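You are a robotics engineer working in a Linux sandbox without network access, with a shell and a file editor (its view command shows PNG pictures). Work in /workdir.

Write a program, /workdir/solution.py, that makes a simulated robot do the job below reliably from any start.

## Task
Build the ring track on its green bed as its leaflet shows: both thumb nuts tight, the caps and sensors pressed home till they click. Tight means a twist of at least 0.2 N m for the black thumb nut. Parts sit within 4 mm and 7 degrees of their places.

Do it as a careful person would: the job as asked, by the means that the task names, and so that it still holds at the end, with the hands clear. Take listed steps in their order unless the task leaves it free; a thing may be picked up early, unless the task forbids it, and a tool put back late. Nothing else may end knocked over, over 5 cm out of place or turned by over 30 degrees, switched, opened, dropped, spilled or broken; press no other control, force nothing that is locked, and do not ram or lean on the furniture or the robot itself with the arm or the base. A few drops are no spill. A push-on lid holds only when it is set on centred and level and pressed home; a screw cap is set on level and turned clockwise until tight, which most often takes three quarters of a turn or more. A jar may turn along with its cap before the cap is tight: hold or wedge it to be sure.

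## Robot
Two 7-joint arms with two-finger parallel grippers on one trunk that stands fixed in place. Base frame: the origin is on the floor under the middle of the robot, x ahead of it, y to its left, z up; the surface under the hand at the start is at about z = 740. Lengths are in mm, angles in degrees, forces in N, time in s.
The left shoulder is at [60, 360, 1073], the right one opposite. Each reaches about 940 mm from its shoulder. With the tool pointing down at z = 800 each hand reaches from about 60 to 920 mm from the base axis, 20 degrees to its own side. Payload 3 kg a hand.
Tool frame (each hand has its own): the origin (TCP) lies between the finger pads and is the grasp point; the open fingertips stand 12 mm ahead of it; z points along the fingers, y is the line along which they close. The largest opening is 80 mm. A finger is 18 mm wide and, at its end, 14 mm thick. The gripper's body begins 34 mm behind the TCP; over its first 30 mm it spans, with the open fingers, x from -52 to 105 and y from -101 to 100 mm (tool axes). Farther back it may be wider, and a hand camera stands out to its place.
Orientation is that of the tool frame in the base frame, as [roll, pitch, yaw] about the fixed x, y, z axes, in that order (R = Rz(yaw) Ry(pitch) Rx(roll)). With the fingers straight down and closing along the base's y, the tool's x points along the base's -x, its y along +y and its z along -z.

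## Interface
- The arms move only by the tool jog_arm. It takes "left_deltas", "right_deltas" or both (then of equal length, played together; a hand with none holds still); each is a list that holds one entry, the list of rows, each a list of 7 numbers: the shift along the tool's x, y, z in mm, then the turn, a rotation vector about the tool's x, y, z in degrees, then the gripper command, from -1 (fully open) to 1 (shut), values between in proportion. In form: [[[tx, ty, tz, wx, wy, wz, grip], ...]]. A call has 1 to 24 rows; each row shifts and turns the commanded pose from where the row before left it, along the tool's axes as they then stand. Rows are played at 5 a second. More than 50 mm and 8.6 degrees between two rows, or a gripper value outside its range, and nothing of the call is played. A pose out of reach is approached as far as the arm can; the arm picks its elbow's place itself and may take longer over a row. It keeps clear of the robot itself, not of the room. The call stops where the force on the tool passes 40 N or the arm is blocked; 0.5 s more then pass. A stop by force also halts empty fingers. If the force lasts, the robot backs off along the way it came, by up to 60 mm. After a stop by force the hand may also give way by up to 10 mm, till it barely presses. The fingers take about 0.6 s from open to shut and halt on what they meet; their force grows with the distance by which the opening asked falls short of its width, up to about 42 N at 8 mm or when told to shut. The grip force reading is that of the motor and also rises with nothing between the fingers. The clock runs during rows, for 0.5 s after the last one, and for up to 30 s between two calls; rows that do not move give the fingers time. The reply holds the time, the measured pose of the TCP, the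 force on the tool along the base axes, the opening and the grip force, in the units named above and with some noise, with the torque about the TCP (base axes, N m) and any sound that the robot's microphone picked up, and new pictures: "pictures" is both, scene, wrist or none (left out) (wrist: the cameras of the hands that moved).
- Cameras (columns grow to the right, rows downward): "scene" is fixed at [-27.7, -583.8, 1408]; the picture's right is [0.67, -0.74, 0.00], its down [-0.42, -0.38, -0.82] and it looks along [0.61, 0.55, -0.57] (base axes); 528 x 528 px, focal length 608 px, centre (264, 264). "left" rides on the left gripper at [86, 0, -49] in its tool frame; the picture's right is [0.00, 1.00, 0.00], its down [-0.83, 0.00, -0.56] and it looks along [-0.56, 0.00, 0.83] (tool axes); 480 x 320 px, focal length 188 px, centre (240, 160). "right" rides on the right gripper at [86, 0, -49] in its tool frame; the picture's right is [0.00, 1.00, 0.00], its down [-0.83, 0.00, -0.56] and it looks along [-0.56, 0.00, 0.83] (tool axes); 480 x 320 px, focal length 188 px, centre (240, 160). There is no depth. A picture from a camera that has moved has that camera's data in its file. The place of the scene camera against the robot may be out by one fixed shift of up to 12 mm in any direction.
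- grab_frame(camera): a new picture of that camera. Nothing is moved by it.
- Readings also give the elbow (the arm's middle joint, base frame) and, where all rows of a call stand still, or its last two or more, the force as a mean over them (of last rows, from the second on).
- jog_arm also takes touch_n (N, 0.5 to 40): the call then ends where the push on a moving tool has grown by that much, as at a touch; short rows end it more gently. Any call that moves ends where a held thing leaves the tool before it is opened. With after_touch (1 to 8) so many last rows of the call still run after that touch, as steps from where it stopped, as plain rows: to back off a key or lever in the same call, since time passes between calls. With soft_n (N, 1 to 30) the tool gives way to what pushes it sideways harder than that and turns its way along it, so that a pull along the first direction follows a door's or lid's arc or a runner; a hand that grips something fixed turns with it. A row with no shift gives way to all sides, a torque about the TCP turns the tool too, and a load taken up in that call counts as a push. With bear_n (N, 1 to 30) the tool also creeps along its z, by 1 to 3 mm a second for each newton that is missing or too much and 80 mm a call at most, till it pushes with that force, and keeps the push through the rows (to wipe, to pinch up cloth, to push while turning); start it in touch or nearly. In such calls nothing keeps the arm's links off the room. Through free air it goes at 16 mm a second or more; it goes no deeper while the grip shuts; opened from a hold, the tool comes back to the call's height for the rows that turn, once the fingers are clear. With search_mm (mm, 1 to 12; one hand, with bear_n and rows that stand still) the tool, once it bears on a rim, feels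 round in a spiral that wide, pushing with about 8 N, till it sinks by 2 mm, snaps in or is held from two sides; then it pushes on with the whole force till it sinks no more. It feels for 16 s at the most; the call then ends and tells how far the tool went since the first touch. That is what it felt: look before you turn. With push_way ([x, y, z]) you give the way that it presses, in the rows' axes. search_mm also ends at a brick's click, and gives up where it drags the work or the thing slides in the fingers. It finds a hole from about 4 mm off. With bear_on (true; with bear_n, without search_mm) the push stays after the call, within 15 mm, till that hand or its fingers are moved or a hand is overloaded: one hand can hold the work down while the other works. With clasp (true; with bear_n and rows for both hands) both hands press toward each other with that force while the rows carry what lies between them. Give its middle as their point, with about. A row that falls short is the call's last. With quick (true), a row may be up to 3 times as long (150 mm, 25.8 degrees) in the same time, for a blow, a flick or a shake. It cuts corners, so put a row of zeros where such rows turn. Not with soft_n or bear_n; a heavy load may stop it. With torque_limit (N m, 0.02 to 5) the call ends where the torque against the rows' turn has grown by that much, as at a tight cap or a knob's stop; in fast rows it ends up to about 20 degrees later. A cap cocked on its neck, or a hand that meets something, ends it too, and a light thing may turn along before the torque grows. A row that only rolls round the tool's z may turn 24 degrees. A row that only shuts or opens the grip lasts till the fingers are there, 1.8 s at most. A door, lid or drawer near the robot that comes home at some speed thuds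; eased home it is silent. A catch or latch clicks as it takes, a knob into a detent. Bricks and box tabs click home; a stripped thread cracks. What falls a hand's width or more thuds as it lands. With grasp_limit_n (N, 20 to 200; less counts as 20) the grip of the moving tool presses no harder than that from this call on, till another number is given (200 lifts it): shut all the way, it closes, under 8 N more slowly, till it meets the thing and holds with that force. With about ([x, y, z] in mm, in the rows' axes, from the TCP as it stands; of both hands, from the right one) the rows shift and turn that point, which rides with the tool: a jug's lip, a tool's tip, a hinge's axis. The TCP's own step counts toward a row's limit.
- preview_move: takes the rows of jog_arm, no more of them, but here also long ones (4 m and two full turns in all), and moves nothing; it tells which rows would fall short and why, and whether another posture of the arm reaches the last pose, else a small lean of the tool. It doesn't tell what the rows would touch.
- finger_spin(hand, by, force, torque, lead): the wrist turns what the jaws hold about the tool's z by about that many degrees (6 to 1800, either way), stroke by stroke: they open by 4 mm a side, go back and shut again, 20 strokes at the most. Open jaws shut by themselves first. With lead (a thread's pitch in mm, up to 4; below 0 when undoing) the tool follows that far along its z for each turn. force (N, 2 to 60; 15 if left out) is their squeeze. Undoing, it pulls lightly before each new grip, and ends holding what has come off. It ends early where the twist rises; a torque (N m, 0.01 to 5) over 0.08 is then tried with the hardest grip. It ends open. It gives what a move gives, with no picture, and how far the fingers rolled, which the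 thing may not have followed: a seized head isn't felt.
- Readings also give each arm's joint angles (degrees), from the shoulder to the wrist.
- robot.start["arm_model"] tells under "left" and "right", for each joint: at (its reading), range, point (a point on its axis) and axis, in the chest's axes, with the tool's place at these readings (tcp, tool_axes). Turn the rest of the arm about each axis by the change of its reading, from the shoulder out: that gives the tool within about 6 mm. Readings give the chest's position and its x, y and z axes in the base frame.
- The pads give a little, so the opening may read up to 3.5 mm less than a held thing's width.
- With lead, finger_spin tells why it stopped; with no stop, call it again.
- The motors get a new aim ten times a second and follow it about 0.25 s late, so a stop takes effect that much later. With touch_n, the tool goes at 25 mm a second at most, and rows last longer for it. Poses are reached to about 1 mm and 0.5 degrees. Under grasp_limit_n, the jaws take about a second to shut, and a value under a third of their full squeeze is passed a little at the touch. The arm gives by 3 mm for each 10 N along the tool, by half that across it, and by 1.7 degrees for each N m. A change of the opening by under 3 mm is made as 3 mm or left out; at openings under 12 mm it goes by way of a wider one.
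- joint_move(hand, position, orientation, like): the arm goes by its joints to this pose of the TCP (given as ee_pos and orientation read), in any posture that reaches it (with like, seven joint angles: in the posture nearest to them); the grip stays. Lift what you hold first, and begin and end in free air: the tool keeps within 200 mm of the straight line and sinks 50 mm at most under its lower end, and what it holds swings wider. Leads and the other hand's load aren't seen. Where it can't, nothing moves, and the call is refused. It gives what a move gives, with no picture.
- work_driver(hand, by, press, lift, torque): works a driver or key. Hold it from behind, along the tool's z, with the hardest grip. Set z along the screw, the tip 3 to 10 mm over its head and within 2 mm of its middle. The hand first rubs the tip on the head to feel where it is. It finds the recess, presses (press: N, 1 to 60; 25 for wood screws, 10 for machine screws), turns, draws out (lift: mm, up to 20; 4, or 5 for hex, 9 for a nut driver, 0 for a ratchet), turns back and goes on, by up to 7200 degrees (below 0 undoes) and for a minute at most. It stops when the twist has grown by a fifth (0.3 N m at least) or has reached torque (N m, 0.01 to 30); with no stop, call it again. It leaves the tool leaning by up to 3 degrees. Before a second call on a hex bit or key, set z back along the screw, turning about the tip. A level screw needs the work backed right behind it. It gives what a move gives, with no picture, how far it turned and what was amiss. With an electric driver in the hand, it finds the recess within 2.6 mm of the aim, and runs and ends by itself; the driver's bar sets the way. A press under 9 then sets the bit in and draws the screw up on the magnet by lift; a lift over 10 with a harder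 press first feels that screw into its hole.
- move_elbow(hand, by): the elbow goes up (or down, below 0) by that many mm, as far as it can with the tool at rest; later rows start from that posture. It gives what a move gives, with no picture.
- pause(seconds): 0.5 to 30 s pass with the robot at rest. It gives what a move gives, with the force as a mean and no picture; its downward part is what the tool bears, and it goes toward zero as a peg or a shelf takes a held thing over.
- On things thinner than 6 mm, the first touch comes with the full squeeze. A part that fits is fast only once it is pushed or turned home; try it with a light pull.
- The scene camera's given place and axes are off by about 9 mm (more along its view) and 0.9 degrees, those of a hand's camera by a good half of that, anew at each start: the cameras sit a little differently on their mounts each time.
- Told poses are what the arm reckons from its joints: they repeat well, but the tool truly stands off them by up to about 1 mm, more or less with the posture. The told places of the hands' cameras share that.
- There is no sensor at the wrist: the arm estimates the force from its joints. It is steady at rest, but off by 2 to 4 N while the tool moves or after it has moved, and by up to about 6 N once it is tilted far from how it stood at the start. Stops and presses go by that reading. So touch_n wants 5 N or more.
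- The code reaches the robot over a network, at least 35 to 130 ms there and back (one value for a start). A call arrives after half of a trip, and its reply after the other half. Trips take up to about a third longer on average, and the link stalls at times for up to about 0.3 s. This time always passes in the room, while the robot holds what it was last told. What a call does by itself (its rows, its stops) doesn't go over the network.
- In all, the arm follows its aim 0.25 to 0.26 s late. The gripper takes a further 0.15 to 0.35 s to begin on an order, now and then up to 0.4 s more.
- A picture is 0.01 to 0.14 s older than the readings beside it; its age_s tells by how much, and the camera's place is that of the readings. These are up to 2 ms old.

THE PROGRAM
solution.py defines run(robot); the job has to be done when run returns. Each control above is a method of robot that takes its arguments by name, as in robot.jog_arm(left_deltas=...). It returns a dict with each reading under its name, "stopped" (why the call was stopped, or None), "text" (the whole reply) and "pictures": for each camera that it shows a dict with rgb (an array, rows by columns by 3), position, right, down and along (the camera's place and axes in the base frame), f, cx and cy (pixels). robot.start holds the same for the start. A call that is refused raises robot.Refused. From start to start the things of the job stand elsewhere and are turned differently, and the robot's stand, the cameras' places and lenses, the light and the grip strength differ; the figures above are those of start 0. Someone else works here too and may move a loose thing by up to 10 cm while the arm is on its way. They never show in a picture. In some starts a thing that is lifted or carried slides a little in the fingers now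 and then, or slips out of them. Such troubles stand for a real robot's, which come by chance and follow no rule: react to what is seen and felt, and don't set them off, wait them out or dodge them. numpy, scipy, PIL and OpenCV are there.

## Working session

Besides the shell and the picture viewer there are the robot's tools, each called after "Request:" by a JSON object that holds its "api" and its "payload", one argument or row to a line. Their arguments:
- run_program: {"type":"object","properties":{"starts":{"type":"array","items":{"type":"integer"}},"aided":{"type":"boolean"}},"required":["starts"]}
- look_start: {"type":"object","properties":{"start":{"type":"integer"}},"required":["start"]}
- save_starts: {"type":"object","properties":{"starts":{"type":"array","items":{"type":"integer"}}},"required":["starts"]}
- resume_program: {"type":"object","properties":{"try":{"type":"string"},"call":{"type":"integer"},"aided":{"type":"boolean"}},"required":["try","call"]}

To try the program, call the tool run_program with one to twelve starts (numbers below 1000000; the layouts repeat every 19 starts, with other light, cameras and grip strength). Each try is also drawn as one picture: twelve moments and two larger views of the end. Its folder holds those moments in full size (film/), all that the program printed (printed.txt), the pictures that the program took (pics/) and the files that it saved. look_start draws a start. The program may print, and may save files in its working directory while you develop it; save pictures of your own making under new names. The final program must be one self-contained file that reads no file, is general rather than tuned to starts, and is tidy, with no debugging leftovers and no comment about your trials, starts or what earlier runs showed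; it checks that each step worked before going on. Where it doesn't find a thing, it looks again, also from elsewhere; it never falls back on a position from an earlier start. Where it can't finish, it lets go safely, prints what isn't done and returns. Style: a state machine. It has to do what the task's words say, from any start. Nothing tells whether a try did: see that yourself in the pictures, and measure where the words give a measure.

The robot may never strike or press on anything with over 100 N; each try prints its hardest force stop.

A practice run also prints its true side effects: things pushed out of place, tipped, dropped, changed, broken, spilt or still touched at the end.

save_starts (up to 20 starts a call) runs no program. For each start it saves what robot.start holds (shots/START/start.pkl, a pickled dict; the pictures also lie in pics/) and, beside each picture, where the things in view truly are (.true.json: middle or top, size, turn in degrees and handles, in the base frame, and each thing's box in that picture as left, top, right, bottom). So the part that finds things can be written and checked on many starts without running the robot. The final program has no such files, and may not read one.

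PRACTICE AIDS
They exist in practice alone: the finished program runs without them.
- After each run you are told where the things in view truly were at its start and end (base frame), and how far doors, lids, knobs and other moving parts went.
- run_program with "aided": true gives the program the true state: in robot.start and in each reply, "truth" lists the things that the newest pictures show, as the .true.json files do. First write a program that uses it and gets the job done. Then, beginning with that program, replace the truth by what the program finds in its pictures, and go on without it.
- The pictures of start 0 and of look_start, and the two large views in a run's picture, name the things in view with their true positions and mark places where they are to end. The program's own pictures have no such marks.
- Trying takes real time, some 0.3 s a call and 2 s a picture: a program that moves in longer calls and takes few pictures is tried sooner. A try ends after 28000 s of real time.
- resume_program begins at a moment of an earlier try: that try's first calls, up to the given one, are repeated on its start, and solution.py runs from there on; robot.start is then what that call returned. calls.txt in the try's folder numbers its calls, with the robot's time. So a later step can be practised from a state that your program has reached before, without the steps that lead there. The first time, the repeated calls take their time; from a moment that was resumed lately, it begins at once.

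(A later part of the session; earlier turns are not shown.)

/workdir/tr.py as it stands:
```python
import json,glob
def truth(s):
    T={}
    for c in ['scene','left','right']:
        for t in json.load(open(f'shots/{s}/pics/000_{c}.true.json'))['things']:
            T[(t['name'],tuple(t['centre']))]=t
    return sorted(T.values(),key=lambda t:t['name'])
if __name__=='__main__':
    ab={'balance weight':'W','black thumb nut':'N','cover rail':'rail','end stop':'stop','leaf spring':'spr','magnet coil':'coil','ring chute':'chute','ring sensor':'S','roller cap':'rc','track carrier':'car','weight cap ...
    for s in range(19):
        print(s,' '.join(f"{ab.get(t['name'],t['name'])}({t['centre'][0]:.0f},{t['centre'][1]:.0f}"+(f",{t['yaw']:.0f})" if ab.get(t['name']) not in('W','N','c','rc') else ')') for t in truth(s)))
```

```bash
cd /workdir && cat src/e_arm.py src/f_plan.py src/g_steps.py
```

```text
# ----------------------------------------------------------------------------------------------
# The arms
# ----------------------------------------------------------------------------------------------

DOWN = turn(y=180)
OPEN = 80.0
SHORT = "a pose is out of reach"
ELBOW_UP = [0, -50, 0, 160, 0, 70, 0]


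class Blocked(Exception):
    """A move through what was thought to be free air was stopped."""


class OutOfReach(Blocked):
    """The arm can't get to a pose."""


def lean_of(pose):
    """The rotation vector by which a tool leans away from pointing straight down."""
    return unit(np.cross(-UP, pose[:3, 2])) * angle_between(-UP, pose[:3, 2])


class Arm:
    """One arm. aim is its commanded pose, and bed the bed's pose as this arm reckons it.

    felt_home tells that its part has clicked in or drawn tight."""

    def __init__(self, robot, side):
        self.robot, self.side, self.reply = robot, side, robot.start
        model, picture = robot.start["arm_model"][side], robot.start["pictures"][side]
        self.shoulder = np.add(robot.start["chest position"], model["point"][0])
        self.outward = np.sign(self.shoulder[1])
        self.upper_arm, self.forearm = norm(np.diff(np.array(model["point"])[[0, 3, 4]], axis=0), axis=1)
        self.mid_roll = self.outward * np.mean(model["range"][6])
        self.free_roll = np.ptp(model["range"][6]) / 2
        camera = shift(*picture["position"])
        camera[:3, :3] = Rotation.from_matrix(
            np.transpose([picture["right"], picture["down"], picture["along"]])).as_matrix()
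        self.camera = Camera(inv(self.pose) @ camera)
        self.aim, self.opening = self.pose, OPEN
        self.bed = None
        self.parked = self.felt_home = False
        self.out_of_reach = []

    def reading(self, name):
        return self.reply[f"{self.side}_{name}"]

    @property
    def pose(self):
        pose = shift(*self.reading("ee_pos"))
        pose[:3, :3] = Rotation.from_euler("xyz", self.reading("orientation"), True).as_matrix()
        return pose

    @property
    def width(self):
        return self.reading("grip_width")

    @property
    def holding(self):
        return self.opening == 0 and self.width > 1.5

    @property
    def twisted(self):
        return abs(self.reading("joint angles")[2]) > 33

    def wrist(self, pose):
        """Where the wrist is from the shoulder."""
        return carry(pose, (0, 0, -207)) - self.shoulder

    def roll(self, pose):
        """About how far the last joint stands from the middle of its range."""
        yaw = heading(-(turn(*-lean_of(pose)) @ pose)[:3, 0])
        return wrap(yaw - heading(self.wrist(pose)) - self.mid_roll)

    def strain(self, pose):
        """How awkward a pose is for this arm with its elbow up; infinite where it is out of reach."""
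        wrist, roll = self.wrist(pose), abs(self.roll(pose))
        outward = unit(wrist * (1, 1, 0))
        joint = wrist - 88 * carry(turn(*lean_of(pose)), outward)
        stretch = norm(joint)
        if (not 225 < stretch < 700 or roll > self.free_roll - 10
                or self.shoulder[2] + joint[2] < TABLE_Z + 115
                or any(np.less(gap(pose, other), (40, 25)).all() for other in self.out_of_reach)):
            return math.inf
        at_wrist = math.acos((self.forearm ** 2 + stretch ** 2 - self.upper_arm ** 2)
                             / (2 * self.forearm * stretch))
        ahead = math.atan2(pose[:3, 2] @ outward, -pose[2, 2])
        aside = abs(math.degrees(math.asin(pose[1, 2] * outward[0] - pose[0, 2] * outward[1])))
        bend = 78 + math.degrees(math.asin(joint[2] / stretch) - at_wrist - ahead)
        if bend < 0 and math.hypot(bend, aside) > 28:
            return math.inf
        return ((roll / 130) ** 4 + (max(stretch - 620, 280 - stretch, 0) / 40) ** 2
                + max(15 - bend, 0) * (aside + 10) / 300)

    def between(self, a, b, step, step_angle):
        """Poses from a to b that roll the way the last joint allows."""
        start, end = ([*pose[:3, 3], *lean_of(pose),
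                       self.roll(pose) + self.mid_roll + heading(self.wrist(pose))]
                      for pose in (a, b))
        change = np.subtract(end, start)
        count = max(norm(change[:3]) / step, (norm(change[3:6]) + abs(change[6])) / step_angle, 1)
        return [nudge(values[:6]) @ turn(z=values[6]) @ DOWN
                for values in np.linspace(start, end, math.ceil(count) + 1)[1:]]

    def path(self, corners, step=45, step_angle=8.4):
        """Poses through the corners, with a halt at each."""
        return [pose for a, b in zip(corners, corners[1:]) if not np.allclose(a, b, 0, 1e-4)
                for pose in self.between(a, b, step, step_angle) + [b]]

    def rows(self, poses):
        steps = [inv(a) @ b for a, b in zip([self.aim] + poses, poses)]
        return [np.round([*step[:3, 3], *turn_of(step), 1 - 2 * self.opening / OPEN], 4).tolist()
                for step in steps]

    def jog(self, poses, pictures="none", **options):
        """Play one row for each pose. Returns why that was stopped, or None."""
        self.reply = self.robot.jog_arm(pictures=pictures, **options,
                                        **{f"{self.side}_deltas": [self.rows(poses)]})
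        self.felt_home |= bool(re.search("heard:.*(snap|click)", self.reply["text"]))
        miss = inv(poses[-1]) @ self.pose
        short = re.search(r"out of reach.*row (\d+)", self.reply["text"])
        if self.reply["stopped"] or "bear_n" in options:
            self.aim = self.pose
        elif np.less(gap(poses[-1], self.pose), (6, 3)).all():
            self.aim = poses[-1] @ nudge(0.2 * np.r_[miss[:3, 3], turn_of(miss)])
        elif short:
            self.aim = poses[int(short[1]) - 1]
            return SHORT
        else:
            self.aim = self.pose
        return self.reply["stopped"]

    def feel(self, corners, step=45, **options):
        """Go through the corners till something stops the hand, and tell what."""
        poses, self.parked = self.path([self.aim] + corners, step), False
        for first in range(0, len(poses), 24):
            stop = self.jog(poses[first:first + 24], **options)
            if stop == SHORT:
                self.out_of_reach.append(corners[-1])
                self.jog(self.path([self.aim, self.pose])[:24])
                raise OutOfReach(f"the {self.side} arm fell short")
            if stop:
                return stop
        return None

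    def move(self, *corners, step=45):
        stop = self.feel(list(corners), step)
        if stop:
            raise Blocked(f"the {self.side} arm was stopped: {stop}")

    def reaches(self, corners):
        poses = self.path([self.aim] + corners, 2000, 90)
        rows = [row for row in self.rows(poses) if any(row[:6])]
        text = self.robot.preview_move(**{f"{self.side}_deltas": [rows[:24]]})["text"]
        return "fall short" not in text

    def unwind(self):
        """Go back to the posture with the elbow up, from which the arm drifts as it works."""
        with contextlib.suppress(self.robot.Refused):
            self.reply = self.robot.joint_move(hand=self.side, position=self.reading("ee_pos"),
                                               orientation=self.reading("orientation"), like=ELBOW_UP)
            self.aim = self.pose

    def open(self, width):
        self.opening = min(width, OPEN)
        self.jog([self.aim] * 2)

    def look(self):
        self.jog([self.aim], pictures="wrist")
        return View(self.reply["pictures"][self.side], self.camera, self.pose, self.width)

    def bear(self, force, way, rows=6, along=(0, 0, 0), **options):
        """Creep that way (base axes) till the hand pushes with the force, and go along so far."""
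        poses = [shift(*by) @ self.aim for by in np.linspace((0, 0, 0), along, rows)]
        return self.jog(poses, bear_n=force, **options, push_way=(self.aim[:3, :3].T @ way).tolist())

    def spin(self, **options):
        """Spin what is between the fingers, and tell why that ended early, if it did."""
        self.reply = self.robot.finger_spin(hand=self.side, **options)
        stop = self.reply["stopped"] or ""
        self.aim, self.opening = self.pose, 0 if "still held" in stop else self.width
        return stop


# ----------------------------------------------------------------------------------------------
# Grips and ways that keep clear of everything
# ----------------------------------------------------------------------------------------------

HAND_BODY = [Solid(block(66, 210, -105, 0).low, block(42, 204, -36, -35).high, None),
             block(66, 200, -152, -105), rod(94, -300, -110), box(-53, 0, -16, 16, -78, -43),
             block(28, 32, -13, 13).moved(shift(88, 0, -62) @ turn(y=-34)),
             block(60, 32, -6, 6).moved(shift(55, 0, -80) @ turn(y=-25))]
TIP_GAP = 1.5
MOST_COST = 45.0


@functools.lru_cache
def hand_solids(opening):
    return finger_solids(opening) + HAND_BODY


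class Obstacles:
    def __init__(self, things, table):
        self.bodies, self.table = bodies_of(things), table
        corners = [carry(pose, solid.corners) for solid, pose in self.bodies]
        self.low = np.array([points.min(0) for points in corners])
        self.high = np.array([points.max(0) for points in corners])

    def near(self, points, distance):
        near = (self.low < points.max(0) + distance) & (self.high > points.min(0) - distance)
        return itertools.compress(self.bodies, near.all(1))

    def clearance(self, solids, pose, enough=10.0):
        """How far the solids with that pose are from the nearest thing, up to enough."""
        least, back = enough, inv(pose)
        for solid in solids:
            corners = carry(pose, solid.corners)
            if solid in HAND_BODY:
                least = min(least, corners[:, 2].min() - self.table)
            for other, place in self.near(corners, least):
                between = back @ place
                least = min(least, solid.distance(carry(between, other.points)).min(),
                            other.distance(carry(inv(between), solid.points)).min())
                if least < 0:
                    return least
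        return least

    def crowding(self, tool, opening, way=UP):
        """The cost of the hand's nearness to things as it comes down that way to the pose."""
        least = 10.0
        for height in (0, 12, 30, 55, 85):
            least = self.clearance(hand_solids(opening), shift(*height * way) @ tool, least)
            if least < 1:
                return math.inf
        return 12 / least - 1.2

    def blindness(self, tool, mount):
        """The cost of what stands between the hand's camera and the space before its fingers."""
        eye = carry(tool, mount[:3, 3])
        points = 0.35 * eye + 0.65 * carry(tool, [(0, -8, 8), (0, 8, 8), (0, 0, 22)])
        hidden = [solid.hides(carry(inv(pose), eye), carry(inv(pose), points), 0)
                  for solid, pose in self.near(np.vstack([eye, points]), 0)]
        return 1.5 * np.any(hidden, 0).sum()

    def route(self, arm, start, goal, solids):
        """Corners of a low, clear way for a hand made of these solids, or None."""
        middle = (start[:3, 3] + goal[:3, 3]) / 2
        front = carry(arm.bed, (np.clip(carry(inv(arm.bed), middle)[0], -170, 400), -130, 0))
        best = (0.0, None)
        for height in self.table + np.array([40, 55, 70, 90, 110, 130, 150, 170, 190, 215, 240]):
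            first, last = (shift(z=max(height - pose[2, 3], 0)) @ pose for pose in (start, goal))
            wanted = max(min(self.clearance(solids, pose, 13) for pose in (first, last)) - 1, 4)
            ways = [[shift(*(point - pose[:3, 3])[:2], max(first[2, 3], last[2, 3]) - pose[2, 3]) @ pose]
                    for point in (middle, front) for pose in (first, last)]
            for via in [[]] + ways:
                least = wanted
                for pose in arm.path([first, *via, last], 20, 10):
                    least = self.clearance(solids, pose, least)
                    if least <= best[0]:
                        break
                if least >= wanted or least > best[0]:
                    best = (least, [first, *via, last, goal])
                if least >= wanted:
                    return best[1]
        return best[1]


@dataclass
class Plan:
    """A way to take a thing and put it somewhere.

    twin says how the thing's frame is taken, and grip is the tool's pose in that frame; the open
    fingers come down turned from it by skew. goal is where that frame goes in the bed's, from the
    side that way points to. A plan that drags only rests the fingertips on the thing."""
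    cost: float
    thing: Thing
    grip: np.ndarray
    width: float
    skew: float
    arm: Arm = None
    twin: np.ndarray = None
    opening: float = None
    goal: np.ndarray = None
    way: np.ndarray = None
    drags: bool = False

    def __post_init__(self):
        self.first_grip = self.grip

    @property
    def edge_on(self):
        """Whether the thing is a plate held by its faces, of which the camera sees only the edge."""
        return self.width < 6

    @property
    def pick(self):
        tool = self.thing.pose @ self.twin @ self.grip
        return shift(*tool[:3, 3]) @ turn(z=self.skew) @ shift(*-tool[:3, 3]) @ tool

    def place(self, height=0.0):
        return self.arm.bed @ shift(*height * self.way) @ self.goal @ self.grip

    @property
    def loaded_hand(self):
        load = [solid.moved(inv(self.grip)) for solid in self.thing.kind.shape.bodies]
        return hand_solids(round(self.width)) + load

    def aimed(self, goals, obstacles, limit=MOST_COST):
        """This plan with the cheapest of the goals, or None."""
        tools = self.arm.bed @ np.reshape(goals.poses, (-1, 4, 4)) @ self.grip
        leans = np.degrees(np.arccos(np.clip(-tools[:, 2, 2], -1, 1)))
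        costs = self.cost + goals.costs + (leans / 28) ** 2
        costs += (tools[:, 0, 0] + 1) / 2 + 5 * np.maximum(-tools[:, 2, 0], 0)
        allowed = (leans < goals.lean) & (np.abs(tools[:, 2, 1]) < 0.35) & (costs < limit)
        way = self.arm.bed[:3, :3] @ goals.way
        best = cheapest([(costs[i] + self.arm.strain(tools[i]), i) for i in np.flatnonzero(allowed)],
                        lambda i: (obstacles.crowding(tools[i], round(self.width + 8), way)
                                   + obstacles.blindness(tools[i], self.arm.camera.mount)), limit)
        return best and replace(self, cost=best[0], goal=goals.poses[best[1]], way=goals.way)


@dataclass
class Goals:
    """Poses in the bed's frame, the side they are come to from, the hand's most lean, and costs."""
    poses: list
    way: np.ndarray
    lean: float
    costs: np.ndarray = 0.0


def cheapest(options, extra, limit):
    """Of (cost, option) pairs, the cheapest once a slow extra cost is added; None over the limit."""
    best = None
    for cost, option in sorted(options, key=by_first):
        if cost >= limit:
            break
        cost += extra(option)
        if cost < limit:
            best, limit = (cost, option), cost
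    return best


def cheapest_plan(plans):
    return min(filter(None, plans), key=lambda plan: plan.cost, default=None)


def grips_of(thing, rough):
    """Plans that hold only a grip on a thing as it lies, each with the twins that it suits.

    Rough grips may also be off the middle, shallow or skew, but for those that a plate would
    slide out of."""
    kind, groups, floor = thing.kind, {}, thing.corners[:, 2].min()
    own = Obstacles([Thing(kind, UPRIGHT)], -math.inf)
    manners = list(itertools.product((0, 15, -15, 30, -30), (0, 6, -6), (0, 3.5),
                                     (0,) if kind.long else (0, 18, -18, 38, -38)) if rough else
                   itertools.product((0, 10, -10, 20, -20, 30, -30, 38, -38, 45, -45), [0], [0], [0]))
    pinches = [*kind.pinches, *kind.handles]
    for twin, (index, (pinch, width, cost)) in itertools.product(kind.twins, enumerate(pinches)):
        frame = thing.pose @ twin @ pinch
        if abs(frame[2, 1]) > (0.14 if kind.round else 0.5):
            continue
        upward = round(math.degrees(math.atan2(frame[2, 0], frame[2, 2])) / 5) * 5
        for (lean, off, shallow, skew), flip in itertools.product(manners, (0, 180)):
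            mid_across = abs(pinch[2, 3] - kind.shape.middle[2]) < 1 and width < kind.shape.radius
            if kind.plate and (shallow or skew and (lean or not mid_across)):
                continue
            key = (index, upward % 360, lean, off, shallow, skew, flip)
            if key not in groups:
                tool = frame @ turn(y=upward) @ shift(x=off) @ turn(y=lean) @ DOWN @ turn(z=flip)
                tips = min(carry(tool, solid.corners)[:, 2].min() for solid in hand_solids(width)[:4])
                grip = inv(thing.pose @ twin) @ shift(z=max(floor + TIP_GAP - tips, 0) + shallow) @ tool
                total = cost + (abs(lean) + abs(skew)) / 10 + abs(off) / 4 + shallow / 2
                fits = own.clearance(HAND_BODY, grip) > 4.5
                groups[key] = (Plan(total if fits else math.inf, thing, grip, width, skew), [],
                               index < len(kind.pinches) and not rough)
            groups[key][1].append(twin)
    return sorted(groups.values(), key=lambda group: group[0].cost)


def touches_of(thing, ahead):
    """Plans that only rest the fingertips on top of a thing, to drag it that way."""
    kind, width = thing.kind, 6
    top = (carry(thing.pose, kind.shape.solids[0].corners) if kind.long else thing.corners)[:, 2].max()
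    x, y, _ = thing.middle + 0.65 * kind.shape.radius * kind.long * ahead
    fingers = np.vstack([solid.corners for solid in finger_solids(width)])
    for yaw, lean in itertools.product(range(0, 360, 30), (0, 15, -15, 30, -30, 42, -42)):
        tool = turn(z=yaw) @ DOWN @ turn(y=lean)
        tips = carry(tool, fingers)
        tips = tips[tips[:, 2] < tips[:, 2].min() + 0.5].mean(0)
        grip = inv(thing.pose) @ shift(*((x, y, top) - tips)) @ tool
        cost = abs(lean) / 10 + tool[0, 0] + 1
        yield Plan(cost, thing, grip, width, 0, twin=UPRIGHT, opening=width, way=UP, drags=True)


class Picker:
    """The ways to take one thing, each worked out when it is first asked for."""

    def __init__(self, thing, arms, obstacles, rough=False):
        self.obstacles, self.taken = obstacles, {}
        self.options = list(itertools.product(grips_of(thing, rough), arms))

    def crowding(self, plan):
        jams = plan.skew and self.obstacles.clearance(hand_solids(round(plan.width)), plan.pick, 1) < 0
        return math.inf if jams else self.obstacles.crowding(plan.pick, plan.opening)

    def take(self, index):
        if index not in self.taken:
            (grip, twins, _), arm = self.options[index]
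            plans, span = [], grip.width + abs(grip.skew) / 3
            for twin in twins:
                plan = replace(grip, arm=arm, twin=twin, opening=min(round(span + 14), OPEN))
                cost = grip.cost + 0.5 * arm.parked + arm.strain(plan.pick) + (plan.pick[0, 0] + 1) / 4
                cost += 15 * (plan.edge_on and plan.thing.strayed)
                plans += [(cost, plan), (cost + 2, replace(plan, opening=min(round(span + 6.5), OPEN)))]
            best = cheapest(plans, self.crowding, MOST_COST)
            self.taken[index] = best and replace(best[1], cost=best[0])
        return self.taken[index]

    def first(self, limit=MOST_COST):
        """Some way to take the thing for less than the limit, or None."""
        plans = (self.take(i) for i, ((grip, _, _), _) in enumerate(self.options) if grip.cost < limit)
        return next((plan for plan in plans if plan and plan.cost < limit), None)

    def plan(self, goals, exact=False):
        """The cheapest plan to bring the thing to one of the goals, or None."""
        best, limit = None, MOST_COST
        for index, ((grip, _, is_exact), _) in enumerate(self.options):
            if grip.cost >= limit or not goals.poses:
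                break
            steepest = -(np.array(goals.poses) @ grip.grip)[:, 2, 2].min()
            if (is_exact or not exact) and steepest > math.cos(math.radians(goals.lean)):
                plan = self.take(index) and self.take(index).aimed(goals, self.obstacles, limit)
                if plan:
                    best, limit = plan, plan.cost
        return best


# ----------------------------------------------------------------------------------------------
# The leaflet's steps
# ----------------------------------------------------------------------------------------------

@dataclass(eq=False)
class Step:
    """A part's place on the bed, what it sits on, how far and from which way it goes on, and how
    far the hand may lean as it does."""
    name: str
    place: np.ndarray
    base: str
    travel: float
    way: np.ndarray
    lean: float
    done: bool = False

    @property
    def kind(self):
        return KINDS[self.name.split()[-1]]

    @property
    def snaps(self):
        return self.kind.name in ("cap", "sensor")

    @property
    def push(self):
        """The way to press it home: on the track's ends, slanted in so that the track doesn't tip."""
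        return unit(np.array([(8 - self.place[0, 3]) / 170 * (self.base == "rail"), 0, -1]))

    @property
    def threaded(self):
        return self.kind.name == "nut"

    @property
    def goals(self):
        return Goals([self.place @ twin for twin in self.kind.twins], self.way, self.lean)


def leaflet_steps():
    return [Step("coil", shift(0, 0, 19.5), "bed", 59, UP, 35),
            Step("left spring", shift(-59.8, 0, 23.4) @ turn(y=SLANT), "bed", 24, SLANT_UP, 70),
            Step("right spring", shift(46.2, 0, 23.4) @ turn(y=SLANT), "bed", 24, SLANT_UP, 70),
            Step("left weight", shift(-94, 0, 19.5), "bed", 27, UP, 35),
            Step("right weight", shift(94, 0, 19.5), "bed", 27, UP, 35),
            Step("left cap", shift(-94, 0, 39), "bed", 8, UP, 15),
            Step("right cap", shift(94, 0, 39), "bed", 8, UP, 15),
            Step("carrier", shift(7.5, 0, 75.4), "bed", 16, SLANT_UP, 35),
            Step("chute", shift(10, 0, 102.8), "carrier", 28, UP, 35),
            Step("rail", shift(0.5, 0, 112.6), "chute", 18, UP, 35),
            Step("left nut", shift(-28, 10, 121.6), "rail", 9, UP, 3),
            Step("right nut", shift(44, 10, 121.6), "rail", 9, UP, 3),
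            Step("stop", shift(107.8, 0, 112.8), "chute", 12, UP, 35),
            Step("left sensor", shift(-77.7, -8, 113.8), "rail", 8, UP, 65),
            Step("right sensor", shift(79.3, -8, 113.8), "rail", 8, UP, 65)]
```

```bash
cd /workdir && cat src/h_world.py src/i_planner.py
```

```text
# ----------------------------------------------------------------------------------------------
# What is known of the bench
# ----------------------------------------------------------------------------------------------

LEVELS = (0, 10, 21, 32, 46, 60, 103, 113, 122)


class World:
    """The things that stand fast, the tape on the bench, the loose parts, the clutter that belongs
    to no step, and the room that is kept for a hand."""

    def __init__(self, bed):
        self.bed, self.table = bed, bed[2, 3]
        self.fast = [Thing(KINDS["bed"], bed), Thing(KINDS["surrounds"], bed)]
        self.tape, self.loose, self.clutter, self.kept = [], [], [], []

    def things(self, *without):
        return [thing for thing in self.fast + self.loose if thing not in without]

    def named(self, name):
        return next((thing for thing in self.fast if thing.kind.name == name), None)

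    def stock(self, kind):
        return [thing for thing in self.loose if thing.kind is kind]

    def obstacles(self, *without, more=()):
        return Obstacles(self.things(*without) + self.clutter + list(more), self.table)

    def finder(self, views, *without, more=()):
        return Finder(views, self.things(*without) + self.tape + list(more))

    def grid(self, height=0.0):
        return Grid(self.bed @ shift(z=height), BENCH_LOW, BENCH_HIGH, 3)

    def on_bench(self, thing):
        return (carry(inv(self.bed), thing.corners)[:, :2] > BENCH_LOW).all()

    def spread_of(self, thing):
        """How far a loose thing's pose may be out."""
        level = min(thing.kind.tilt_between(way_up, thing.pose) for way_up in thing.kind.ways_up) < 2
        return ON_LEVEL if level and thing.corners[:, 2].min() < self.table + 2 else ASKEW

    def find_fixtures(self, views):
        """Find the tape, the leaflet and the rack; tell whether the last two are there."""
        grid = self.grid()
        stripe = np.median(grid.gather(views, [view.paint("yellow") for view in views], 0), 0) > 0.4
        if stripe.any():
            self.tape = [Thing(KINDS["tape"], self.bed @ shift(np.median(grid.x[0, stripe]), grid.y.mean()))]
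        finder, rack = self.finder(views), KINDS["rack"]
        racks = [finder.settle(rack, spot, rack.ways_up) for spot in finder.spots(rack, grid)]
        leaflet = find_leaflet(views, self.bed)
        if leaflet is None or not racks or racks[0][0] < 0.3:
            return False
        self.fast += [Thing(KINDS["leaflet"], leaflet), Thing(rack, racks[0][1])]
        return True

    def moved(self, views):
        """The loose things whose places these pictures show empty."""
        return [thing for thing in self.loose if self.finder(views, thing).misses(thing)]

    def find_at(self, views, kind, places, count, strayed):
        """Look for parts at these poses, or strayed ones askew there, till there are that many."""
        for place in places:
            taken = any(overlap(Thing(kind, place), thing) for thing in self.things() if thing.kind is kind)
            if len(self.stock(kind)) < count and not taken:
                finder = self.finder(views)
                sure, pose = finder.follow(kind, place, NEAR_SEAT)
                if strayed:
                    sure, pose = max((sure, pose), finder.lean(kind, pose), key=by_first)
                if sure > (0.5 if strayed else 0.33) and gap(pose, place)[0] < 10:
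                    self.loose.append(Thing(kind, pose, strayed and gap(pose, place)[1] > 10))

    def find_parts(self, views, needed, strayed, enough):
        """Look for parts till there are as many of each kind as needed says."""
        slots = [self.named("rack").pose @ slot for slot in RACK_SLOTS]
        self.find_at(views, KINDS["spring"], slots, needed["spring"], strayed)
        grids = [self.grid(height) for height in (LEVELS if strayed else LEVELS[:1])]
        for names in (("carrier", "chute", "rail", "coil", "spring"),
                      ("weight", "cap", "nut", "stop", "sensor")):
            kinds = [KINDS[name] for name in names if len(self.stock(KINDS[name])) < needed[name]]
            if any(kind.paint == "dark" for kind in kinds):
                kinds.append(KINDS["roller"])
            for thing in self.finder(views).find(kinds, grids, strayed, enough):
                if len(self.stock(thing.kind)) < needed[thing.kind.name]:
                    self.loose.append(thing)

    def find_clutter(self, views):
        """Take whatever else covers the table in these pictures for something to keep clear of."""
        grid = self.grid()
        points = grid.points(0)
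        known = bodies_of(self.things() + self.tape)
        looks = sum(read((view.open & ~view.cover(known, 4)).astype(np.float32), view.project(points))
                    * (norm(points - view.pose[:3, 3], axis=-1) < 340) for view in views)
        covered = ndimage.binary_opening((looks > 1.5) & ~grid.shows(views, "table"), np.ones((3, 3)))
        seen = points[looks > 1.5]
        self.clutter = [thing for thing in self.clutter
                        if not (norm(seen[:, :2] - thing.middle[:2], axis=1) < 30).any()]
        labels, count = ndimage.label(covered)
        for index in range(1, count + 1):
            (x, y), size, yaw = cv2.minAreaRect(points[labels == index][:, :2].astype(np.float32))
            shape = Shape([block(size[0] + 8, size[1] + 8, 0, 22)])
            self.clutter.append(Thing(fixture("clutter", shape), shift(x, y, self.table) @ turn(z=yaw)))

    def free_spots(self, thing):
        """Places before the bed, in its frame, with room to lay a thing down; the best first."""
        room = 30 if thing.kind.long else thing.kind.shape.radius
        others = [solid.moved(inv(self.bed) @ pose)
                  for solid, pose in bodies_of(self.things(thing) + self.clutter + self.kept)]
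        points = Grid(np.eye(4), (-250, -180), (340, 20), 10).points(10).reshape(-1, 3)
        free = np.min([solid.distance(points) for solid in others], 0) - room
        here = carry(inv(self.bed), thing.middle)
        worth = np.minimum(free, 70) - 0.05 * norm(points - here, axis=1) - 0.03 * np.abs(points[:, 0])
        worth -= 0.5 * np.maximum(400 - carry(self.bed, points)[:, 0], 0)
        spots = []
        for index in np.argsort(-worth):
            if free[index] > 10 and all(norm(points[index] - other) > 70 for other in spots):
                spots.append(points[index])
        return [shift(x, y) for x, y, _ in spots[:8]]

    def rests(self, thing, spot, way_up):
        """The turned spots, in the bed's frame, on which a thing fits when it lies that way up."""
        obstacles, kind = self.obstacles(thing), thing.kind
        level = sum((way_up @ twin @ inv(way_up))[2, 2] > 0.999 for twin in kind.twins)
        for yaw in range(0, 360 // level, 30):
            laid = Thing(kind, self.bed @ kind.lying(spot @ turn(z=yaw), way_up))
            if self.on_bench(laid) and obstacles.clearance(kind.shape.bodies, laid.pose) >= 10:
                yield spot @ turn(z=yaw)


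# ----------------------------------------------------------------------------------------------
# Deciding what to move next
# ----------------------------------------------------------------------------------------------

# A part that is let go tipped by this much sinks onto its face; a plate is never left on its edge.
TIPS = [UPRIGHT, turn(y=15), turn(y=-15), turn(x=15), turn(x=-15)]
EASY = 8


class Planner:
    def __init__(self, world, arms, steps):
        self.world, self.arms, self.steps = world, arms, steps
        self.vetted = set()

    def obstacles_at(self, step, *without):
        """What will be in the way by the time of a step."""
        earlier = [other for other in self.steps[:self.steps.index(step)] if not other.done]
        used = [thing for other in earlier if other.kind is not step.kind
                for thing in self.world.stock(other.kind)]
        built = [Thing(other.kind, self.world.bed @ other.place) for other in earlier]
        return self.world.obstacles(*without, *used, more=built)

    def steps_for(self, thing):
        return [step for step in self.steps if step.kind is thing.kind and not step.done]

    def parts_for(self, step):
        """The parts that may serve for a step: one that has come to lie on the work goes first."""
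        stock = self.world.stock(step.kind)
        work = [thing for thing in self.world.fast if thing.kind.pinches or thing.kind.name == "bed"]
        return [thing for thing in stock if propped(thing, work, 2)] or stock

    def place(self, step):
        """A plan to bring a part straight to the step's place, or None."""
        pickers = (Picker(thing, self.arms, self.world.obstacles(thing)) for thing in self.parts_for(step))
        return cheapest_plan(picker.plan(step.goals, exact=True) for picker in pickers)

    def goals_on(self, thing, spot, way_up, outlook=True):
        """The ways to lay a thing down there. With outlook, each costs what its next move will."""
        kind, poses, costs = thing.kind, [], []
        tips = [tip for tip in TIPS if not kind.plate or abs((tip @ way_up)[2, 0]) > 0.2]
        for rest in self.world.rests(thing, spot, way_up):
            cost = self.cost_from(thing, rest, way_up) if outlook else 0
            for tip, twin in itertools.product(tips, kind.twins):
                poses.append(kind.lying(rest, tip @ way_up) @ twin)
                costs.append(cost + 10 * (tip is not UPRIGHT))
        return Goals(poses, UP, 48, np.array(costs))

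    def cost_from(self, thing, rest, way_up):
        kind, step = thing.kind, self.steps_for(thing)[0]
        laid = Thing(kind, self.world.bed @ kind.lying(rest, way_up))
        if laid.face_down:
            return 0 if thing.face_down else math.inf
        picker = Picker(laid, self.arms, self.obstacles_at(step, thing))
        plan = picker.plan(step.goals, exact=True)
        nearer = list(itertools.takewhile(lambda other: other is not way_up, kind.ways_up))
        if all(kind.tilt_between(other, thing.pose) > 10 for other in nearer):
            for other in nearer:
                plan = plan or picker.plan(self.goals_on(thing, rest, other, outlook=False))
        return plan.cost / 2 if plan else math.inf

    def shift(self, thing):
        """A plan to lay a thing on a free spot, as near to its usual way up as can be, or None."""
        for rough in (False, True):
            picker = Picker(thing, self.arms, self.world.obstacles(thing), rough)
            if not picker.first():
                continue
            for way_up, spot in itertools.product(thing.kind.ways_up, self.world.free_spots(thing)):
                plan = (picker.plan(self.goals_on(thing, spot, way_up, outlook=False))
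                        and picker.plan(self.goals_on(thing, spot, way_up)))
                if plan:
                    return plan
        return None

    def lay_down(self, plan):
        """The plan for a part in the hand, changed so that it goes to a free spot; or None."""
        thing, obstacles = plan.thing, self.world.obstacles(plan.thing)
        plans = (replace(plan, cost=0).aimed(self.goals_on(thing, spot, way_up, outlook=False), obstacles)
                 for way_up, spot in itertools.product(thing.kind.ways_up, self.world.free_spots(thing)))
        return next(filter(None, plans), None)

    def hand_over(self, plan):
        """Where the hands meet to pass a face-down part between them, and the other hand's plan."""
        taker = next(arm for arm in self.arms if arm is not plan.arm)
        x, _, z = carry(self.world.bed, (0, -110, 250))
        meeting = min((shift(x, 0, z) @ turn(x=-90 * taker.outward) @ spin for spin in spins(180)),
                      key=lambda pose: (pose @ plan.grip)[0, 0])
        held_at = plan.grip[0, 3]
        beside = -math.copysign(max(45 - abs(held_at), 0), held_at)
        grip = min((shift(beside, 0, 11) @ DOWN @ spin for spin in spins(180)),
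                   key=lambda grip: (meeting @ grip)[0, 0])
        return meeting, replace(plan, arm=taker, grip=grip)

    def free(self, thing, waiting=()):
        """A plan to shift a thing, or a neighbour that keeps the hand from it, or to drag it; or None."""
        plan = self.shift(thing)
        if plan or len(waiting) > 1:
            return plan
        bare = self.world.obstacles(*(set(self.world.loose) - set(waiting)))
        wish = Picker(thing, self.arms, bare).first() or Picker(thing, self.arms, bare, rough=True).first()
        return (wish and self.clear(wish.pick, wish.opening, (*waiting, thing))
                or self.drag(thing, EASY) or self.drag(thing, MOST_COST))

    def drag(self, thing, ease):
        """A plan to draw a thing along the table till it is that easy to take, or None."""
        kind, bed, obstacles = thing.kind, self.world.bed, self.world.obstacles(thing)
        perched = thing.corners[:, 2].min() > self.world.table + 5
        if perched or Picker(thing, self.arms, obstacles).first(ease):
            return None
        room = min(obstacles.clearance(kind.shape.bodies, thing.pose), 4) - 1
        first = heading((thing.pose if kind.long else bed)[:3, 0])
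        for distance, yaw in itertools.product((40, 70, 100), range(0, 360, 180 if kind.long else 45)):
            ahead = turn(z=first + yaw)[:3, 0]
            way = [shift(*by * ahead) for by in range(0, distance + 1, 10)]
            drawn = Thing(kind, way[-1] @ thing.pose)
            clear = all(obstacles.clearance(kind.shape.bodies, by @ thing.pose) > room for by in way)
            if clear and self.world.on_bench(drawn) and Picker(drawn, self.arms, obstacles).first(ease):
                plans = (replace(touch, arm=arm, goal=inv(bed) @ drawn.pose)
                         for touch in touches_of(thing, ahead) for arm in self.arms)
                best = cheapest([(plan.cost + sum(map(plan.arm.strain, (plan.pick, plan.place()))), plan)
                                 for plan in plans],
                                lambda plan: max(obstacles.crowding(by @ plan.pick, plan.opening)
                                                 for by in way[:1] + way[1::3]), MOST_COST)
                if best:
                    return best[1]
        return None

    def clear(self, tool, opening, waiting):
        """A plan to take a loose thing out of the way of a hand with that pose, or None."""
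        near = [(Obstacles([thing], -math.inf).crowding(tool, opening), thing)
                for thing in self.world.loose if thing not in waiting]
        near.sort(key=by_first, reverse=True)
        self.world.kept = self.world.kept[-3:] + [Thing(fixture("hand", Shape(hand_solids(opening))), tool)]
        return next(filter(None, (self.free(thing, waiting) for cost, thing in near if cost > 1)), None)

    def will_be_walled_in(self, thing):
        if np.greater(np.abs(carry(inv(self.world.bed), thing.middle)[:2]), (230, 180)).any():
            return False
        now = Picker(thing, self.arms, self.world.obstacles(*self.world.loose))
        later = Picker(thing, self.arms, self.obstacles_at(self.steps_for(thing)[-1], *self.world.loose))
        return not later.first(EASY) and (now.first(EASY) or not later.first(EASY + 6))

    def make_room(self, step):
        """A plan to move a part that would be hard to take by the time it is needed, or None."""
        for thing in self.world.loose:
            if thing.kind is not step.kind and thing not in self.vetted:
                plan = self.will_be_walled_in(thing) and self.free(thing)
                if plan:
                    return plan
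                self.vetted.add(thing)
        return None

    def prepare(self, step):
        """A plan that brings the step nearer when its part can't go straight to its place."""
        stock, bare = self.parts_for(step), self.world.obstacles(*self.world.loose)
        for thing in stock:
            wish = Picker(thing, self.arms, bare).plan(step.goals, exact=True)
            plan = wish and (self.clear(wish.place(), wish.opening, [thing])
                             or self.clear(wish.pick, wish.opening, [thing])) or self.free(thing)
            if plan:
                return plan
        handy = Thing(step.kind, self.world.bed @ step.kind.lying(shift(y=-130), step.kind.ways_up[0]))
        wish = Picker(handy, self.arms, bare).plan(step.goals, exact=True)
        return wish and self.clear(wish.place(), wish.opening, stock)
```

```bash
cd /workdir && cat dev/off.py && cat dev/t_search.py && cat dev/where.py && ls runs | tail -8 && ls runs/042_start177 | grep -v '^v[0-9]' | head -40
```

```text
import os; os.environ['OMP_NUM_THREADS']='1'; os.environ['OPENBLAS_NUM_THREADS']='1'
import glob,pickle,sys,time,json
for f in sorted(glob.glob('/workdir/src/[a-y]_*.py')): exec(compile(open(f).read(),f,'exec'))
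sys.path.insert(0,'/workdir'); os.chdir('/workdir')
from tr import truth
np.set_printoptions(suppress=True,linewidth=170,precision=2)
MOUNT=np.eye(4); MOUNT[:3,:3]=Rotation.from_euler('xyz',[-34.2,0,90],degrees=True).as_matrix(); MOUNT[:3,3]=[86,0,-49]
def loadview(f,cam):
    p=pickle.load(open(f,'rb')); T=np.eye(4); T[:3,:3]=p['tR']; T[:3,3]=p['tp']; v=View(p,cam,T,p['w']); v.name=f.split('/')[-1][:-4]; v.truth=p.get('truth'); return v
def true_bed(s):
    sp=max([t for t in truth(s%19) if t['name']=='leaf spring'],key=lambda t:t['centre'][0]); return shift(sp['centre'][0]+22,sp['centre'][1]+180,740)@turn(z=-90)
def draw(v,items,sc=3,crop=True,gamma=.75,pad=8,label=None):
    im=(255*(v.rgb[:,:,::-1]/255.)**gamma).astype(np.uint8); im=cv2.resize(im,None,fx=sc,fy=sc,interpolation=cv2.INTER_CUBIC); U=[np.zeros((0,2))]
    for shape,T in items:
        i,u,n,w=v.edge_points(shape,inv(v.pose)@T); U.append(u)
        for q in (u+.5)*sc-.5: cv2.circle(im,tuple((q*16).astype(int)),8,(255,0,255),-1,cv2.LINE_AA,4)
    U=np.vstack(U)
    if crop and len(U):
        a=(np.maximum(U.min(0)-pad,0)*sc).astype(int); b=((U.max(0)+pad)*sc).astype(int); im=im[a[1]:b[1],a[0]:b[0]]
    im=np.ascontiguousarray(im[::-1,::-1]); cv2.putText(im,v.name if label is None else label,(3,12),0,.45,(0,0,255),1)
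    return im
def sheet(name,ims,W=1700):
    rows=[];cur=[]
    for im in ims:
        if cur and sum(c.shape[1] for c in cur)+im.shape[1]>W: rows.append(cur);cur=[]
        cur.append(im[:,:W])
    rows.append(cur); out=[]
    W=max(sum(c.shape[1] for c in r) for r in rows)
    for r in rows:
        h=max(c.shape[0] for c in r); r=np.hstack([cv2.copyMakeBorder(c,0,h-c.shape[0],0,0,0) for c in r]); out.append(cv2.copyMakeBorder(r,0,0,0,W-r.shape[1],0))
    cv2.imwrite(f'/workdir/v/{name}.png',np.vstack(out))
NAMES={'balance weight':'WEIGHT','black thumb nut':'NUT','cover rail':'RAIL','end stop':'STOP','magnet coil':'COIL','ring chute':'CHUTE','track carrier':'CARRIER','weight cap':'CAP','leaf spring':'SPRING','ring sensor':'SENSOR'}
def load006(s,pats=('s?_*','k?0')):
    cal=pickle.load(open('/workdir/dev/cal006.pkl','rb')); cams={k:Camera(cal[s,k][0],cal[s,k][2]) for k in 'lr'}
    fs=[f for p in pats for f in glob.glob(f'/workdir/runs/006_start{s}/{p}.pkl')]
    V=[loadview(f,cams[f.split('/')[-1][1]]) for f in sorted(fs)]
    return V,cal[s,'r'][1]
def rv(run,n):
    f=glob.glob(f'/workdir/runs/*{run}/v{n}.pkl'); f=sorted(f)[-1]; p=pickle.load(open(f,'rb')); return loadview(f,Camera(p['mount'],p['tone']))
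def six(T): return np.r_[T[:3,3],turn_of(T)]
class _R: pass
def load_state(run,call=None):
    fs=sorted(glob.glob(f'/workdir/runs/{run}/state*.pkl'),key=lambda f:int(re.findall(r'\d+',f)[-1]))
    f=[f for f in fs if call is None or int(re.findall(r'\d+',f)[-1])<=call][-1]; st=pickle.load(open(f,'rb'))
    r=_R(); r.start=pickle.load(open('shots/0/start.pkl','rb')); arms=[Arm(r,'left'),Arm(r,'right')]; w=World(st['bed']); steps=leaflet_steps()
    w.fast=[Thing(KINDS[k],T) for k,T in st['fast']]; w.loose=[Thing(KINDS[k],T) for k,T in st['loose']]
    w.clutter=[Thing(fixture('clutter',Shape([block(s[0],s[1],0,22)])),T) for s,T in st['clutter']]
    for i,a in enumerate(arms): a.bed=st['beds'][i]; a.camera=Camera(*st['cams'][i]); a.aim=st['aims'][i]; a.parked=st['parked'][i]
    w.tape=[Thing(KINDS['tape'],w.bed@shift(363,43))]
    for t,f in zip(w.loose,st.get('strayed',[])): t.strayed=f
    for s,d in zip(steps,st['done']): s.done=d
    return w,arms,steps,Planner(w,arms,steps)
# t_search.py kind run... : replay the recorded searches for that kind, against truth
import sys
exec(open('/workdir/dev/off.py').read())
NM={'weight':'balance weight','nut':'black thumb nut','rail':'cover rail','stop':'end stop','coil':'magnet coil','chute':'ring chute','carrier':'track carrier','cap':'weight cap','spring':'leaf spring','sensor':'ring sensor'}
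def searches(run):
    cur=None
    for l in open(f'runs/{run}/log.txt'):
        if l.startswith('STATE'):
            if cur and cur[1]: yield cur
            cur=(int(l.split()[-1]),[]) if l.startswith('STATE search') else None
        elif cur and l.startswith('   view'): cur[1].append(int(l.split()[1]))
def report(w,t,V):
    T=[x for v in V for x in v.truth or [] if x['name']==NM[t.kind.name]]
    x=min(T,key=lambda x:norm(x['centre']-t.middle),default=None)
    return f"{t.kind.name}{carry(inv(w.bed),t.middle).round()} tilt {angle_between(t.pose[:3,2],UP):.0f} nz {abs(t.pose[2,0]):.2f} {'S' if t.strayed else ''}"+(f" err {norm(x['centre']-t.middle):.1f} true tilt {x.get('tilt')}" if x else ' NO TRUTH')
# where.py RUN kind : changes in true place of things of that kind over the views
import pickle,glob,re,sys,numpy as np
run,name=sys.argv[1:3]; last=set()
st=pickle.load(open(sorted(glob.glob(f'/workdir/runs/{run}/state*.pkl'))[0],'rb')); B=np.linalg.inv(st['bed'])
for n in range(int(sys.argv[3]) if len(sys.argv)>3 else 1,2000):
    try: p=pickle.load(open(f'/workdir/runs/{run}/v{n}.pkl','rb'))
    except FileNotFoundError: break
    for t in p['truth'] or []:
        if name in t['name']:
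            c=(B@np.r_[t['centre'],1])[:3]
            if not any(np.linalg.norm(c-np.array(o))<3 for o in last): print('v',n,c.round(),'tilt',t.get('tilt'),end='; '); last.add(tuple(c))
print()
040_start171
041_start171
042_start173
042_start174
042_start175
042_start176
042_start177
042_start178
calls.txt
film
film.png
joints.txt
log.txt
pics
printed.txt
rec.pkl
solution.py
state124.pkl
state146.pkl
state169.pkl
state192.pkl
state214.pkl
state231.pkl
state237.pkl
state259.pkl
state281.pkl
state305.pkl
state327.pkl
state349.pkl
state49.pkl
state72.pkl
state98.pkl
```

```bash
cd /workdir && cat bd && ls dev && cat dev/hook.py
```

```text
#!/bin/bash
# dev build: ./bd [resume=RUN:CALL] [until=left_nut] [drop=0.3] [kinds=nut,cap]
cd /workdir; python build.py dev/hook.py
python - "$@" <<'PY'
import sys
c={}
for a in sys.argv[1:]:
    k,v=a.split('=')
    c[k]={'resume':lambda v:'/workdir/runs/%s/state%s.pkl'%tuple(v.split(':')),'drop':float,'nopress':int,'tilt':int,'kinds':lambda v:v.split(','),'until':lambda v:v.replace('_',' ')}[k](v)
open('solution.py','a').write(f'_CFG.update({c})\n')
PY
ba.py
base.py
brief.py
cal006.pkl
exp1.py
exp2.py
fitcore.py
fits.py
grasps.py
heights.py
hook.py
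joints.py
lint.py
m1.py
off.py
poses006.pkl
rec.py
slides.py
slips.py
snaps.py
t2.py
t3.py
t_cal.py
t_col.py
t_ends.py
t_find.py
t_hand.py
t_inhand.py
t_last.py
t_over.py
t_pick.py
t_plan.py
t_search.py
t_spring.py
t_survey.py
tones006.pkl
where.py
worlds006.pkl


# ---- dev hook
import pickle as _pk, time as _time, os as _os
np.set_printoptions(suppress=True,linewidth=200,precision=1)
_LOG=open('log.txt','w'); _J=open('joints.txt','w'); _N=[0]; _CALLS=[0]
def log(*a): print(*a,file=_LOG,flush=True)
def six(T): return np.r_[T[:3,3],turn_of(T)]
def _extra(r): return [l.replace('the force on the tool changed by as much as was asked','TOUCH').split('; the commanded pose')[0] for l in r['text'].split('\n') if l and not l.startswith(('left_','right_','chest','t:','left joints','right joints','picture','pics/')) and '.png' not in l]
class _Spy:
    def __init__(s,r): s._r=r
    def __getattr__(s,n):
        f=getattr(s._r,n)
        if n in('start','Refused'): return f
        def g(**k):
            _CALLS[0]+=1; r=f(**k); side=k.get('hand') or ('left' if 'left_deltas' in k else 'right')
            if side+'_ee_pos' in r:
                _J.write(' '.join(map(str,[_CALLS[0],int(side=='left'),*r[side+'_ee_pos'],*r[side+'_orientation'],*r[side+'_joint angles']]))+'\n'); _J.flush()
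                log(f"   #{_CALLS[0]} {n[:3]} {side[0]} t{r['t']:.0f}",np.array(r[side+'_ee_pos']),'F',np.array(r[side+'_ft_force']),'w',r[side+'_grip_width'],*[f'{a}={b}' for a,b in k.items() if a not in(side+'_deltas','pictures','push_way','hand')],*_extra(r))
            elif 'fall short' in r['text']: log(f'   #{_CALLS[0]}',n,r['text'][:200])
            return r
        return g
_look=Arm.look
def _look2(self):
    v=_look(self); _N[0]+=1; v.name=str(_N[0]); v.truth=self.reply.get('truth'); log('   view',v.name)
    _pk.dump(dict(self.reply['pictures'][self.side],tp=v.tool[:3,3],tR=v.tool[:3,:3],w=v.width,side=self.side,mount=self.camera.mount,tone=self.camera.table_tone,truth=self.reply.get('truth')),open(f'v{_N[0]}.pkl','wb'))
    return v
Arm.look=_look2
_run=run
def run(robot):
    for c in('left','right'):
        if c not in robot.start['pictures']: robot.start['pictures'][c]=robot.grab_frame(camera=c)['pictures'][c]
    try: _run(_Spy(robot))
    except BaseException:
        import traceback; log(traceback.format_exc()); raise
if 'Builder' in globals():
    import builtins as _b
    def print(*a,**k):
        if 'file' in k: return _b.print(*a,**k)
        log('PRINT',*a)
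        if 'is in place' not in a[0]: _b.print(*[str(x)[:110] for x in a])
    def _wrap(cls,name,after):
        f=getattr(cls,name)
        def g(self,*a,**k):
            t=_time.process_time(); r=f(self,*a,**k); after(self,r,_time.process_time()-t,*a); return r
        setattr(cls,name,g)
    _REC=[]
    def _rec(views,kind,pose):
        _REC.extend((v.name,kind.name,pose) for v in views); _pk.dump(_REC,open('rec.pkl','wb'))
    _NM={'weight':'balance weight','nut':'black thumb nut','rail':'cover rail','stop':'end stop','coil':'magnet coil','chute':'ring chute','carrier':'track carrier','cap':'weight cap','spring':'leaf spring','sensor':'ring sensor'}
    def _tr(v,k,held):
        m=carry(v.tool@held,k.shape.middle); t=min([t for t in v.truth or [] if t['name']==_NM[k.name]],key=lambda t:norm(t['centre']-m),default=None)
        if not t: return ''
        c=carry(inv(v.tool),t['centre']); return f"true {c.round()} tilt {t.get('tilt')} err {(carry(held,k.shape.middle)-c).round()}"
    def _dump(b):
        w=b.world; L=lambda ts:[(t.kind.name,t.pose) for t in ts]
        _pk.dump(dict(bed=w.bed,beds=[a.bed for a in b.arms],cams=[(a.camera.mount,a.camera.table_tone) for a in b.arms],aims=[a.aim for a in b.arms],parked=[a.parked for a in b.arms],arm=b.arms.index(b.arm),fast=L(w.fast),loose=L(w.loose),clutter=[(np.ptp(t.kind.shape.corners,axis=0),t.pose) for t in w.clutter],done=[s.done for s in b.steps],lost=b.lost_at,strayed=[t.strayed for t in w.loose]),open(f'state{_CALLS[0]}.pkl','wb'))
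    def _state(n):
        f=getattr(Builder,n)
        def g(self):
            log('STATE',n,self.step and self.step.name,'call',_CALLS[0])
            if n in('choose','search'): _dump(self)
            t=_time.process_time(); r=f(self); t=_time.process_time()-t
            w=self.world; uv=lambda t:carry(inv(w.bed),t.middle).round()
            if n=='choose' and self.step and self.plan and r is not State.SEARCH: p=self.plan; log('plan',p.thing.kind.name,uv(p.thing),'final' if self.final_move else f'ASIDE{" DRAG" if p.drags else ""} to {p.goal[:2,3]}',p.arm.side,f'cost {p.cost:.1f} leans {norm(lean_of(p.pick)):.0f} {norm(lean_of(p.place())):.0f}',p.grip[:3,3],'' if r is State.APPROACH else 'UNREACHABLE',f'{t:.0f}s')
            if n in('survey','search'): log('found',*[f'{t.kind.name}{uv(t)}'+(f' tilt{angle_between(t.pose[:3,2],UP):.0f}' if n=='search' else '') for t in w.loose[-(15 if n=='survey' else 1):]],'missing',self.missing,'clutter',*[uv(t)[:2] for t in w.clutter if uv(t)[0]<390],f'{t:.0f}s')
            return r
        setattr(Builder,n,g)
    for _s in State:
        if _s.value: _state(_s.value)
    _wrap(Finder,'in_hand',lambda s,r,t,k,h,*a:(log(f'inhand {r[0]:.2f}',six(r[1]@inv(h)),_tr(s.views[0],k,r[1])),_rec(s.views,k,s.views[0].tool@r[1])))
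    _wrap(Finder,'follow',lambda s,r,t,k,p,*a:(log(f'follow {k.name} {r[0]:.2f}',six(inv(p)@r[1])),_rec(s.views[-1:],k,r[1])))
    _wrap(Finder,'refine',lambda s,r,t,v,k,p,sp=None,*a:sp not in(None,ON_LEVEL,EDGE_ON,NEAR_SEAT,ASKEW) and (log(f'{"base" if sp==IN_PLACE else "refine"} {k.name} {r[0]:.2f}',six(inv(p)@r[1])),_rec(v[:1],k,r[1])))
    def _aim(s,r,t,v): log('seat',r[:3,3],'shift',r[:3,3]-s.plan.place()[:3,3])
    _wrap(Builder,'aim_at_base',_aim)
    _CFG=dict(resume=None,drop=0,kinds=None)
    _init=Builder.__init__
    def _init2(self,robot):
        if not _CFG['resume']: return _init(self,robot)
        st=_pk.load(open(_CFG['resume'],'rb')); _init(self,robot); w=self.world=World(st['bed']); self.planner=Planner(w,self.arms,self.steps)
        w.fast=[Thing(KINDS[k],T) for k,T in st['fast']]; w.loose=[Thing(KINDS[k],T) for k,T in st['loose']]
        w.tape=[Thing(KINDS['tape'],w.bed@shift(363,43))]
        for t,f in zip(w.loose,st.get('strayed',[])): t.strayed=f
        w.clutter=[Thing(fixture('clutter',Shape([block(s[0],s[1],0,22)])),T) for s,T in st['clutter']]
        for i,a in enumerate(self.arms): a.bed=st['beds'][i]; a.camera=Camera(*st['cams'][i]); a.aim=st['aims'][i]; a.parked=st['parked'][i]; a.opening=a.width
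        self.arm=self.arms[st['arm']]; self.lost_at=st['lost']
        for s,d in zip(self.steps,st['done']): s.done=d
        self.find_bed=lambda: State.SEARCH if self.lost_at else State.CHOOSE
        _CALLS[0]=int(re.search(r'state(\d+)',_CFG['resume'])[1])+2
    _ch=Builder.choose
    Builder.choose=lambda self: State.END if _CFG.get('until') and next(s for s in self.steps if s.name==_CFG['until']).done else _ch(self)
    Builder.__init__=_init2
    _travel=Builder.travel; _DROPPED=set()
    def _travel2(self,arm,goal):
        if arm.holding and self.final_move and self.step not in _DROPPED:
            _DROPPED.add(self.step); rng=np.random.default_rng(int(abs(goal[0,3]*1000)))
            if rng.random()<_CFG['drop'] and (not _CFG['kinds'] or self.step.kind.name in _CFG['kinds']):
                c=self.world.obstacles(self.plan.thing).route(arm,arm.aim,goal,self.plan.loaded_hand); P=arm.path([arm.aim]+c); P=P[:int(rng.integers(0,len(P)))]
                for i in range(0,len(P),24): arm.jog(P[i:i+24])
                log('INJECT drop',self.step.name,carry(inv(arm.bed),arm.aim[:3,3]).round()); arm.open(arm.width+8); arm.open(0); raise Blocked('injected drop')
        return _travel(self,arm,goal)
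    Builder.travel=_travel2
    _bear=Arm.bear
    def _bear2(self,*a,**k):
        r=_bear(self,*a,**k)
        if _CFG.get('tilt'):
            T=self.robot._r.grab_frame(camera=self.side).get('truth') or []; _CALLS[0]+=1
            log('   TILT',[(t['name'][-6:],t['centre'],t.get('tilt')) for t in T if t['name'] in('cover rail','ring sensor') and t['centre'][2]>800])
        return r
    Arm.bear=_bear2
    _ph=Builder.press_home
    Builder.press_home=lambda s: None if _CFG.get('nopress') and s.tries[s.step,f'fit the {s.step.name}']<2 else _ph(s)
```

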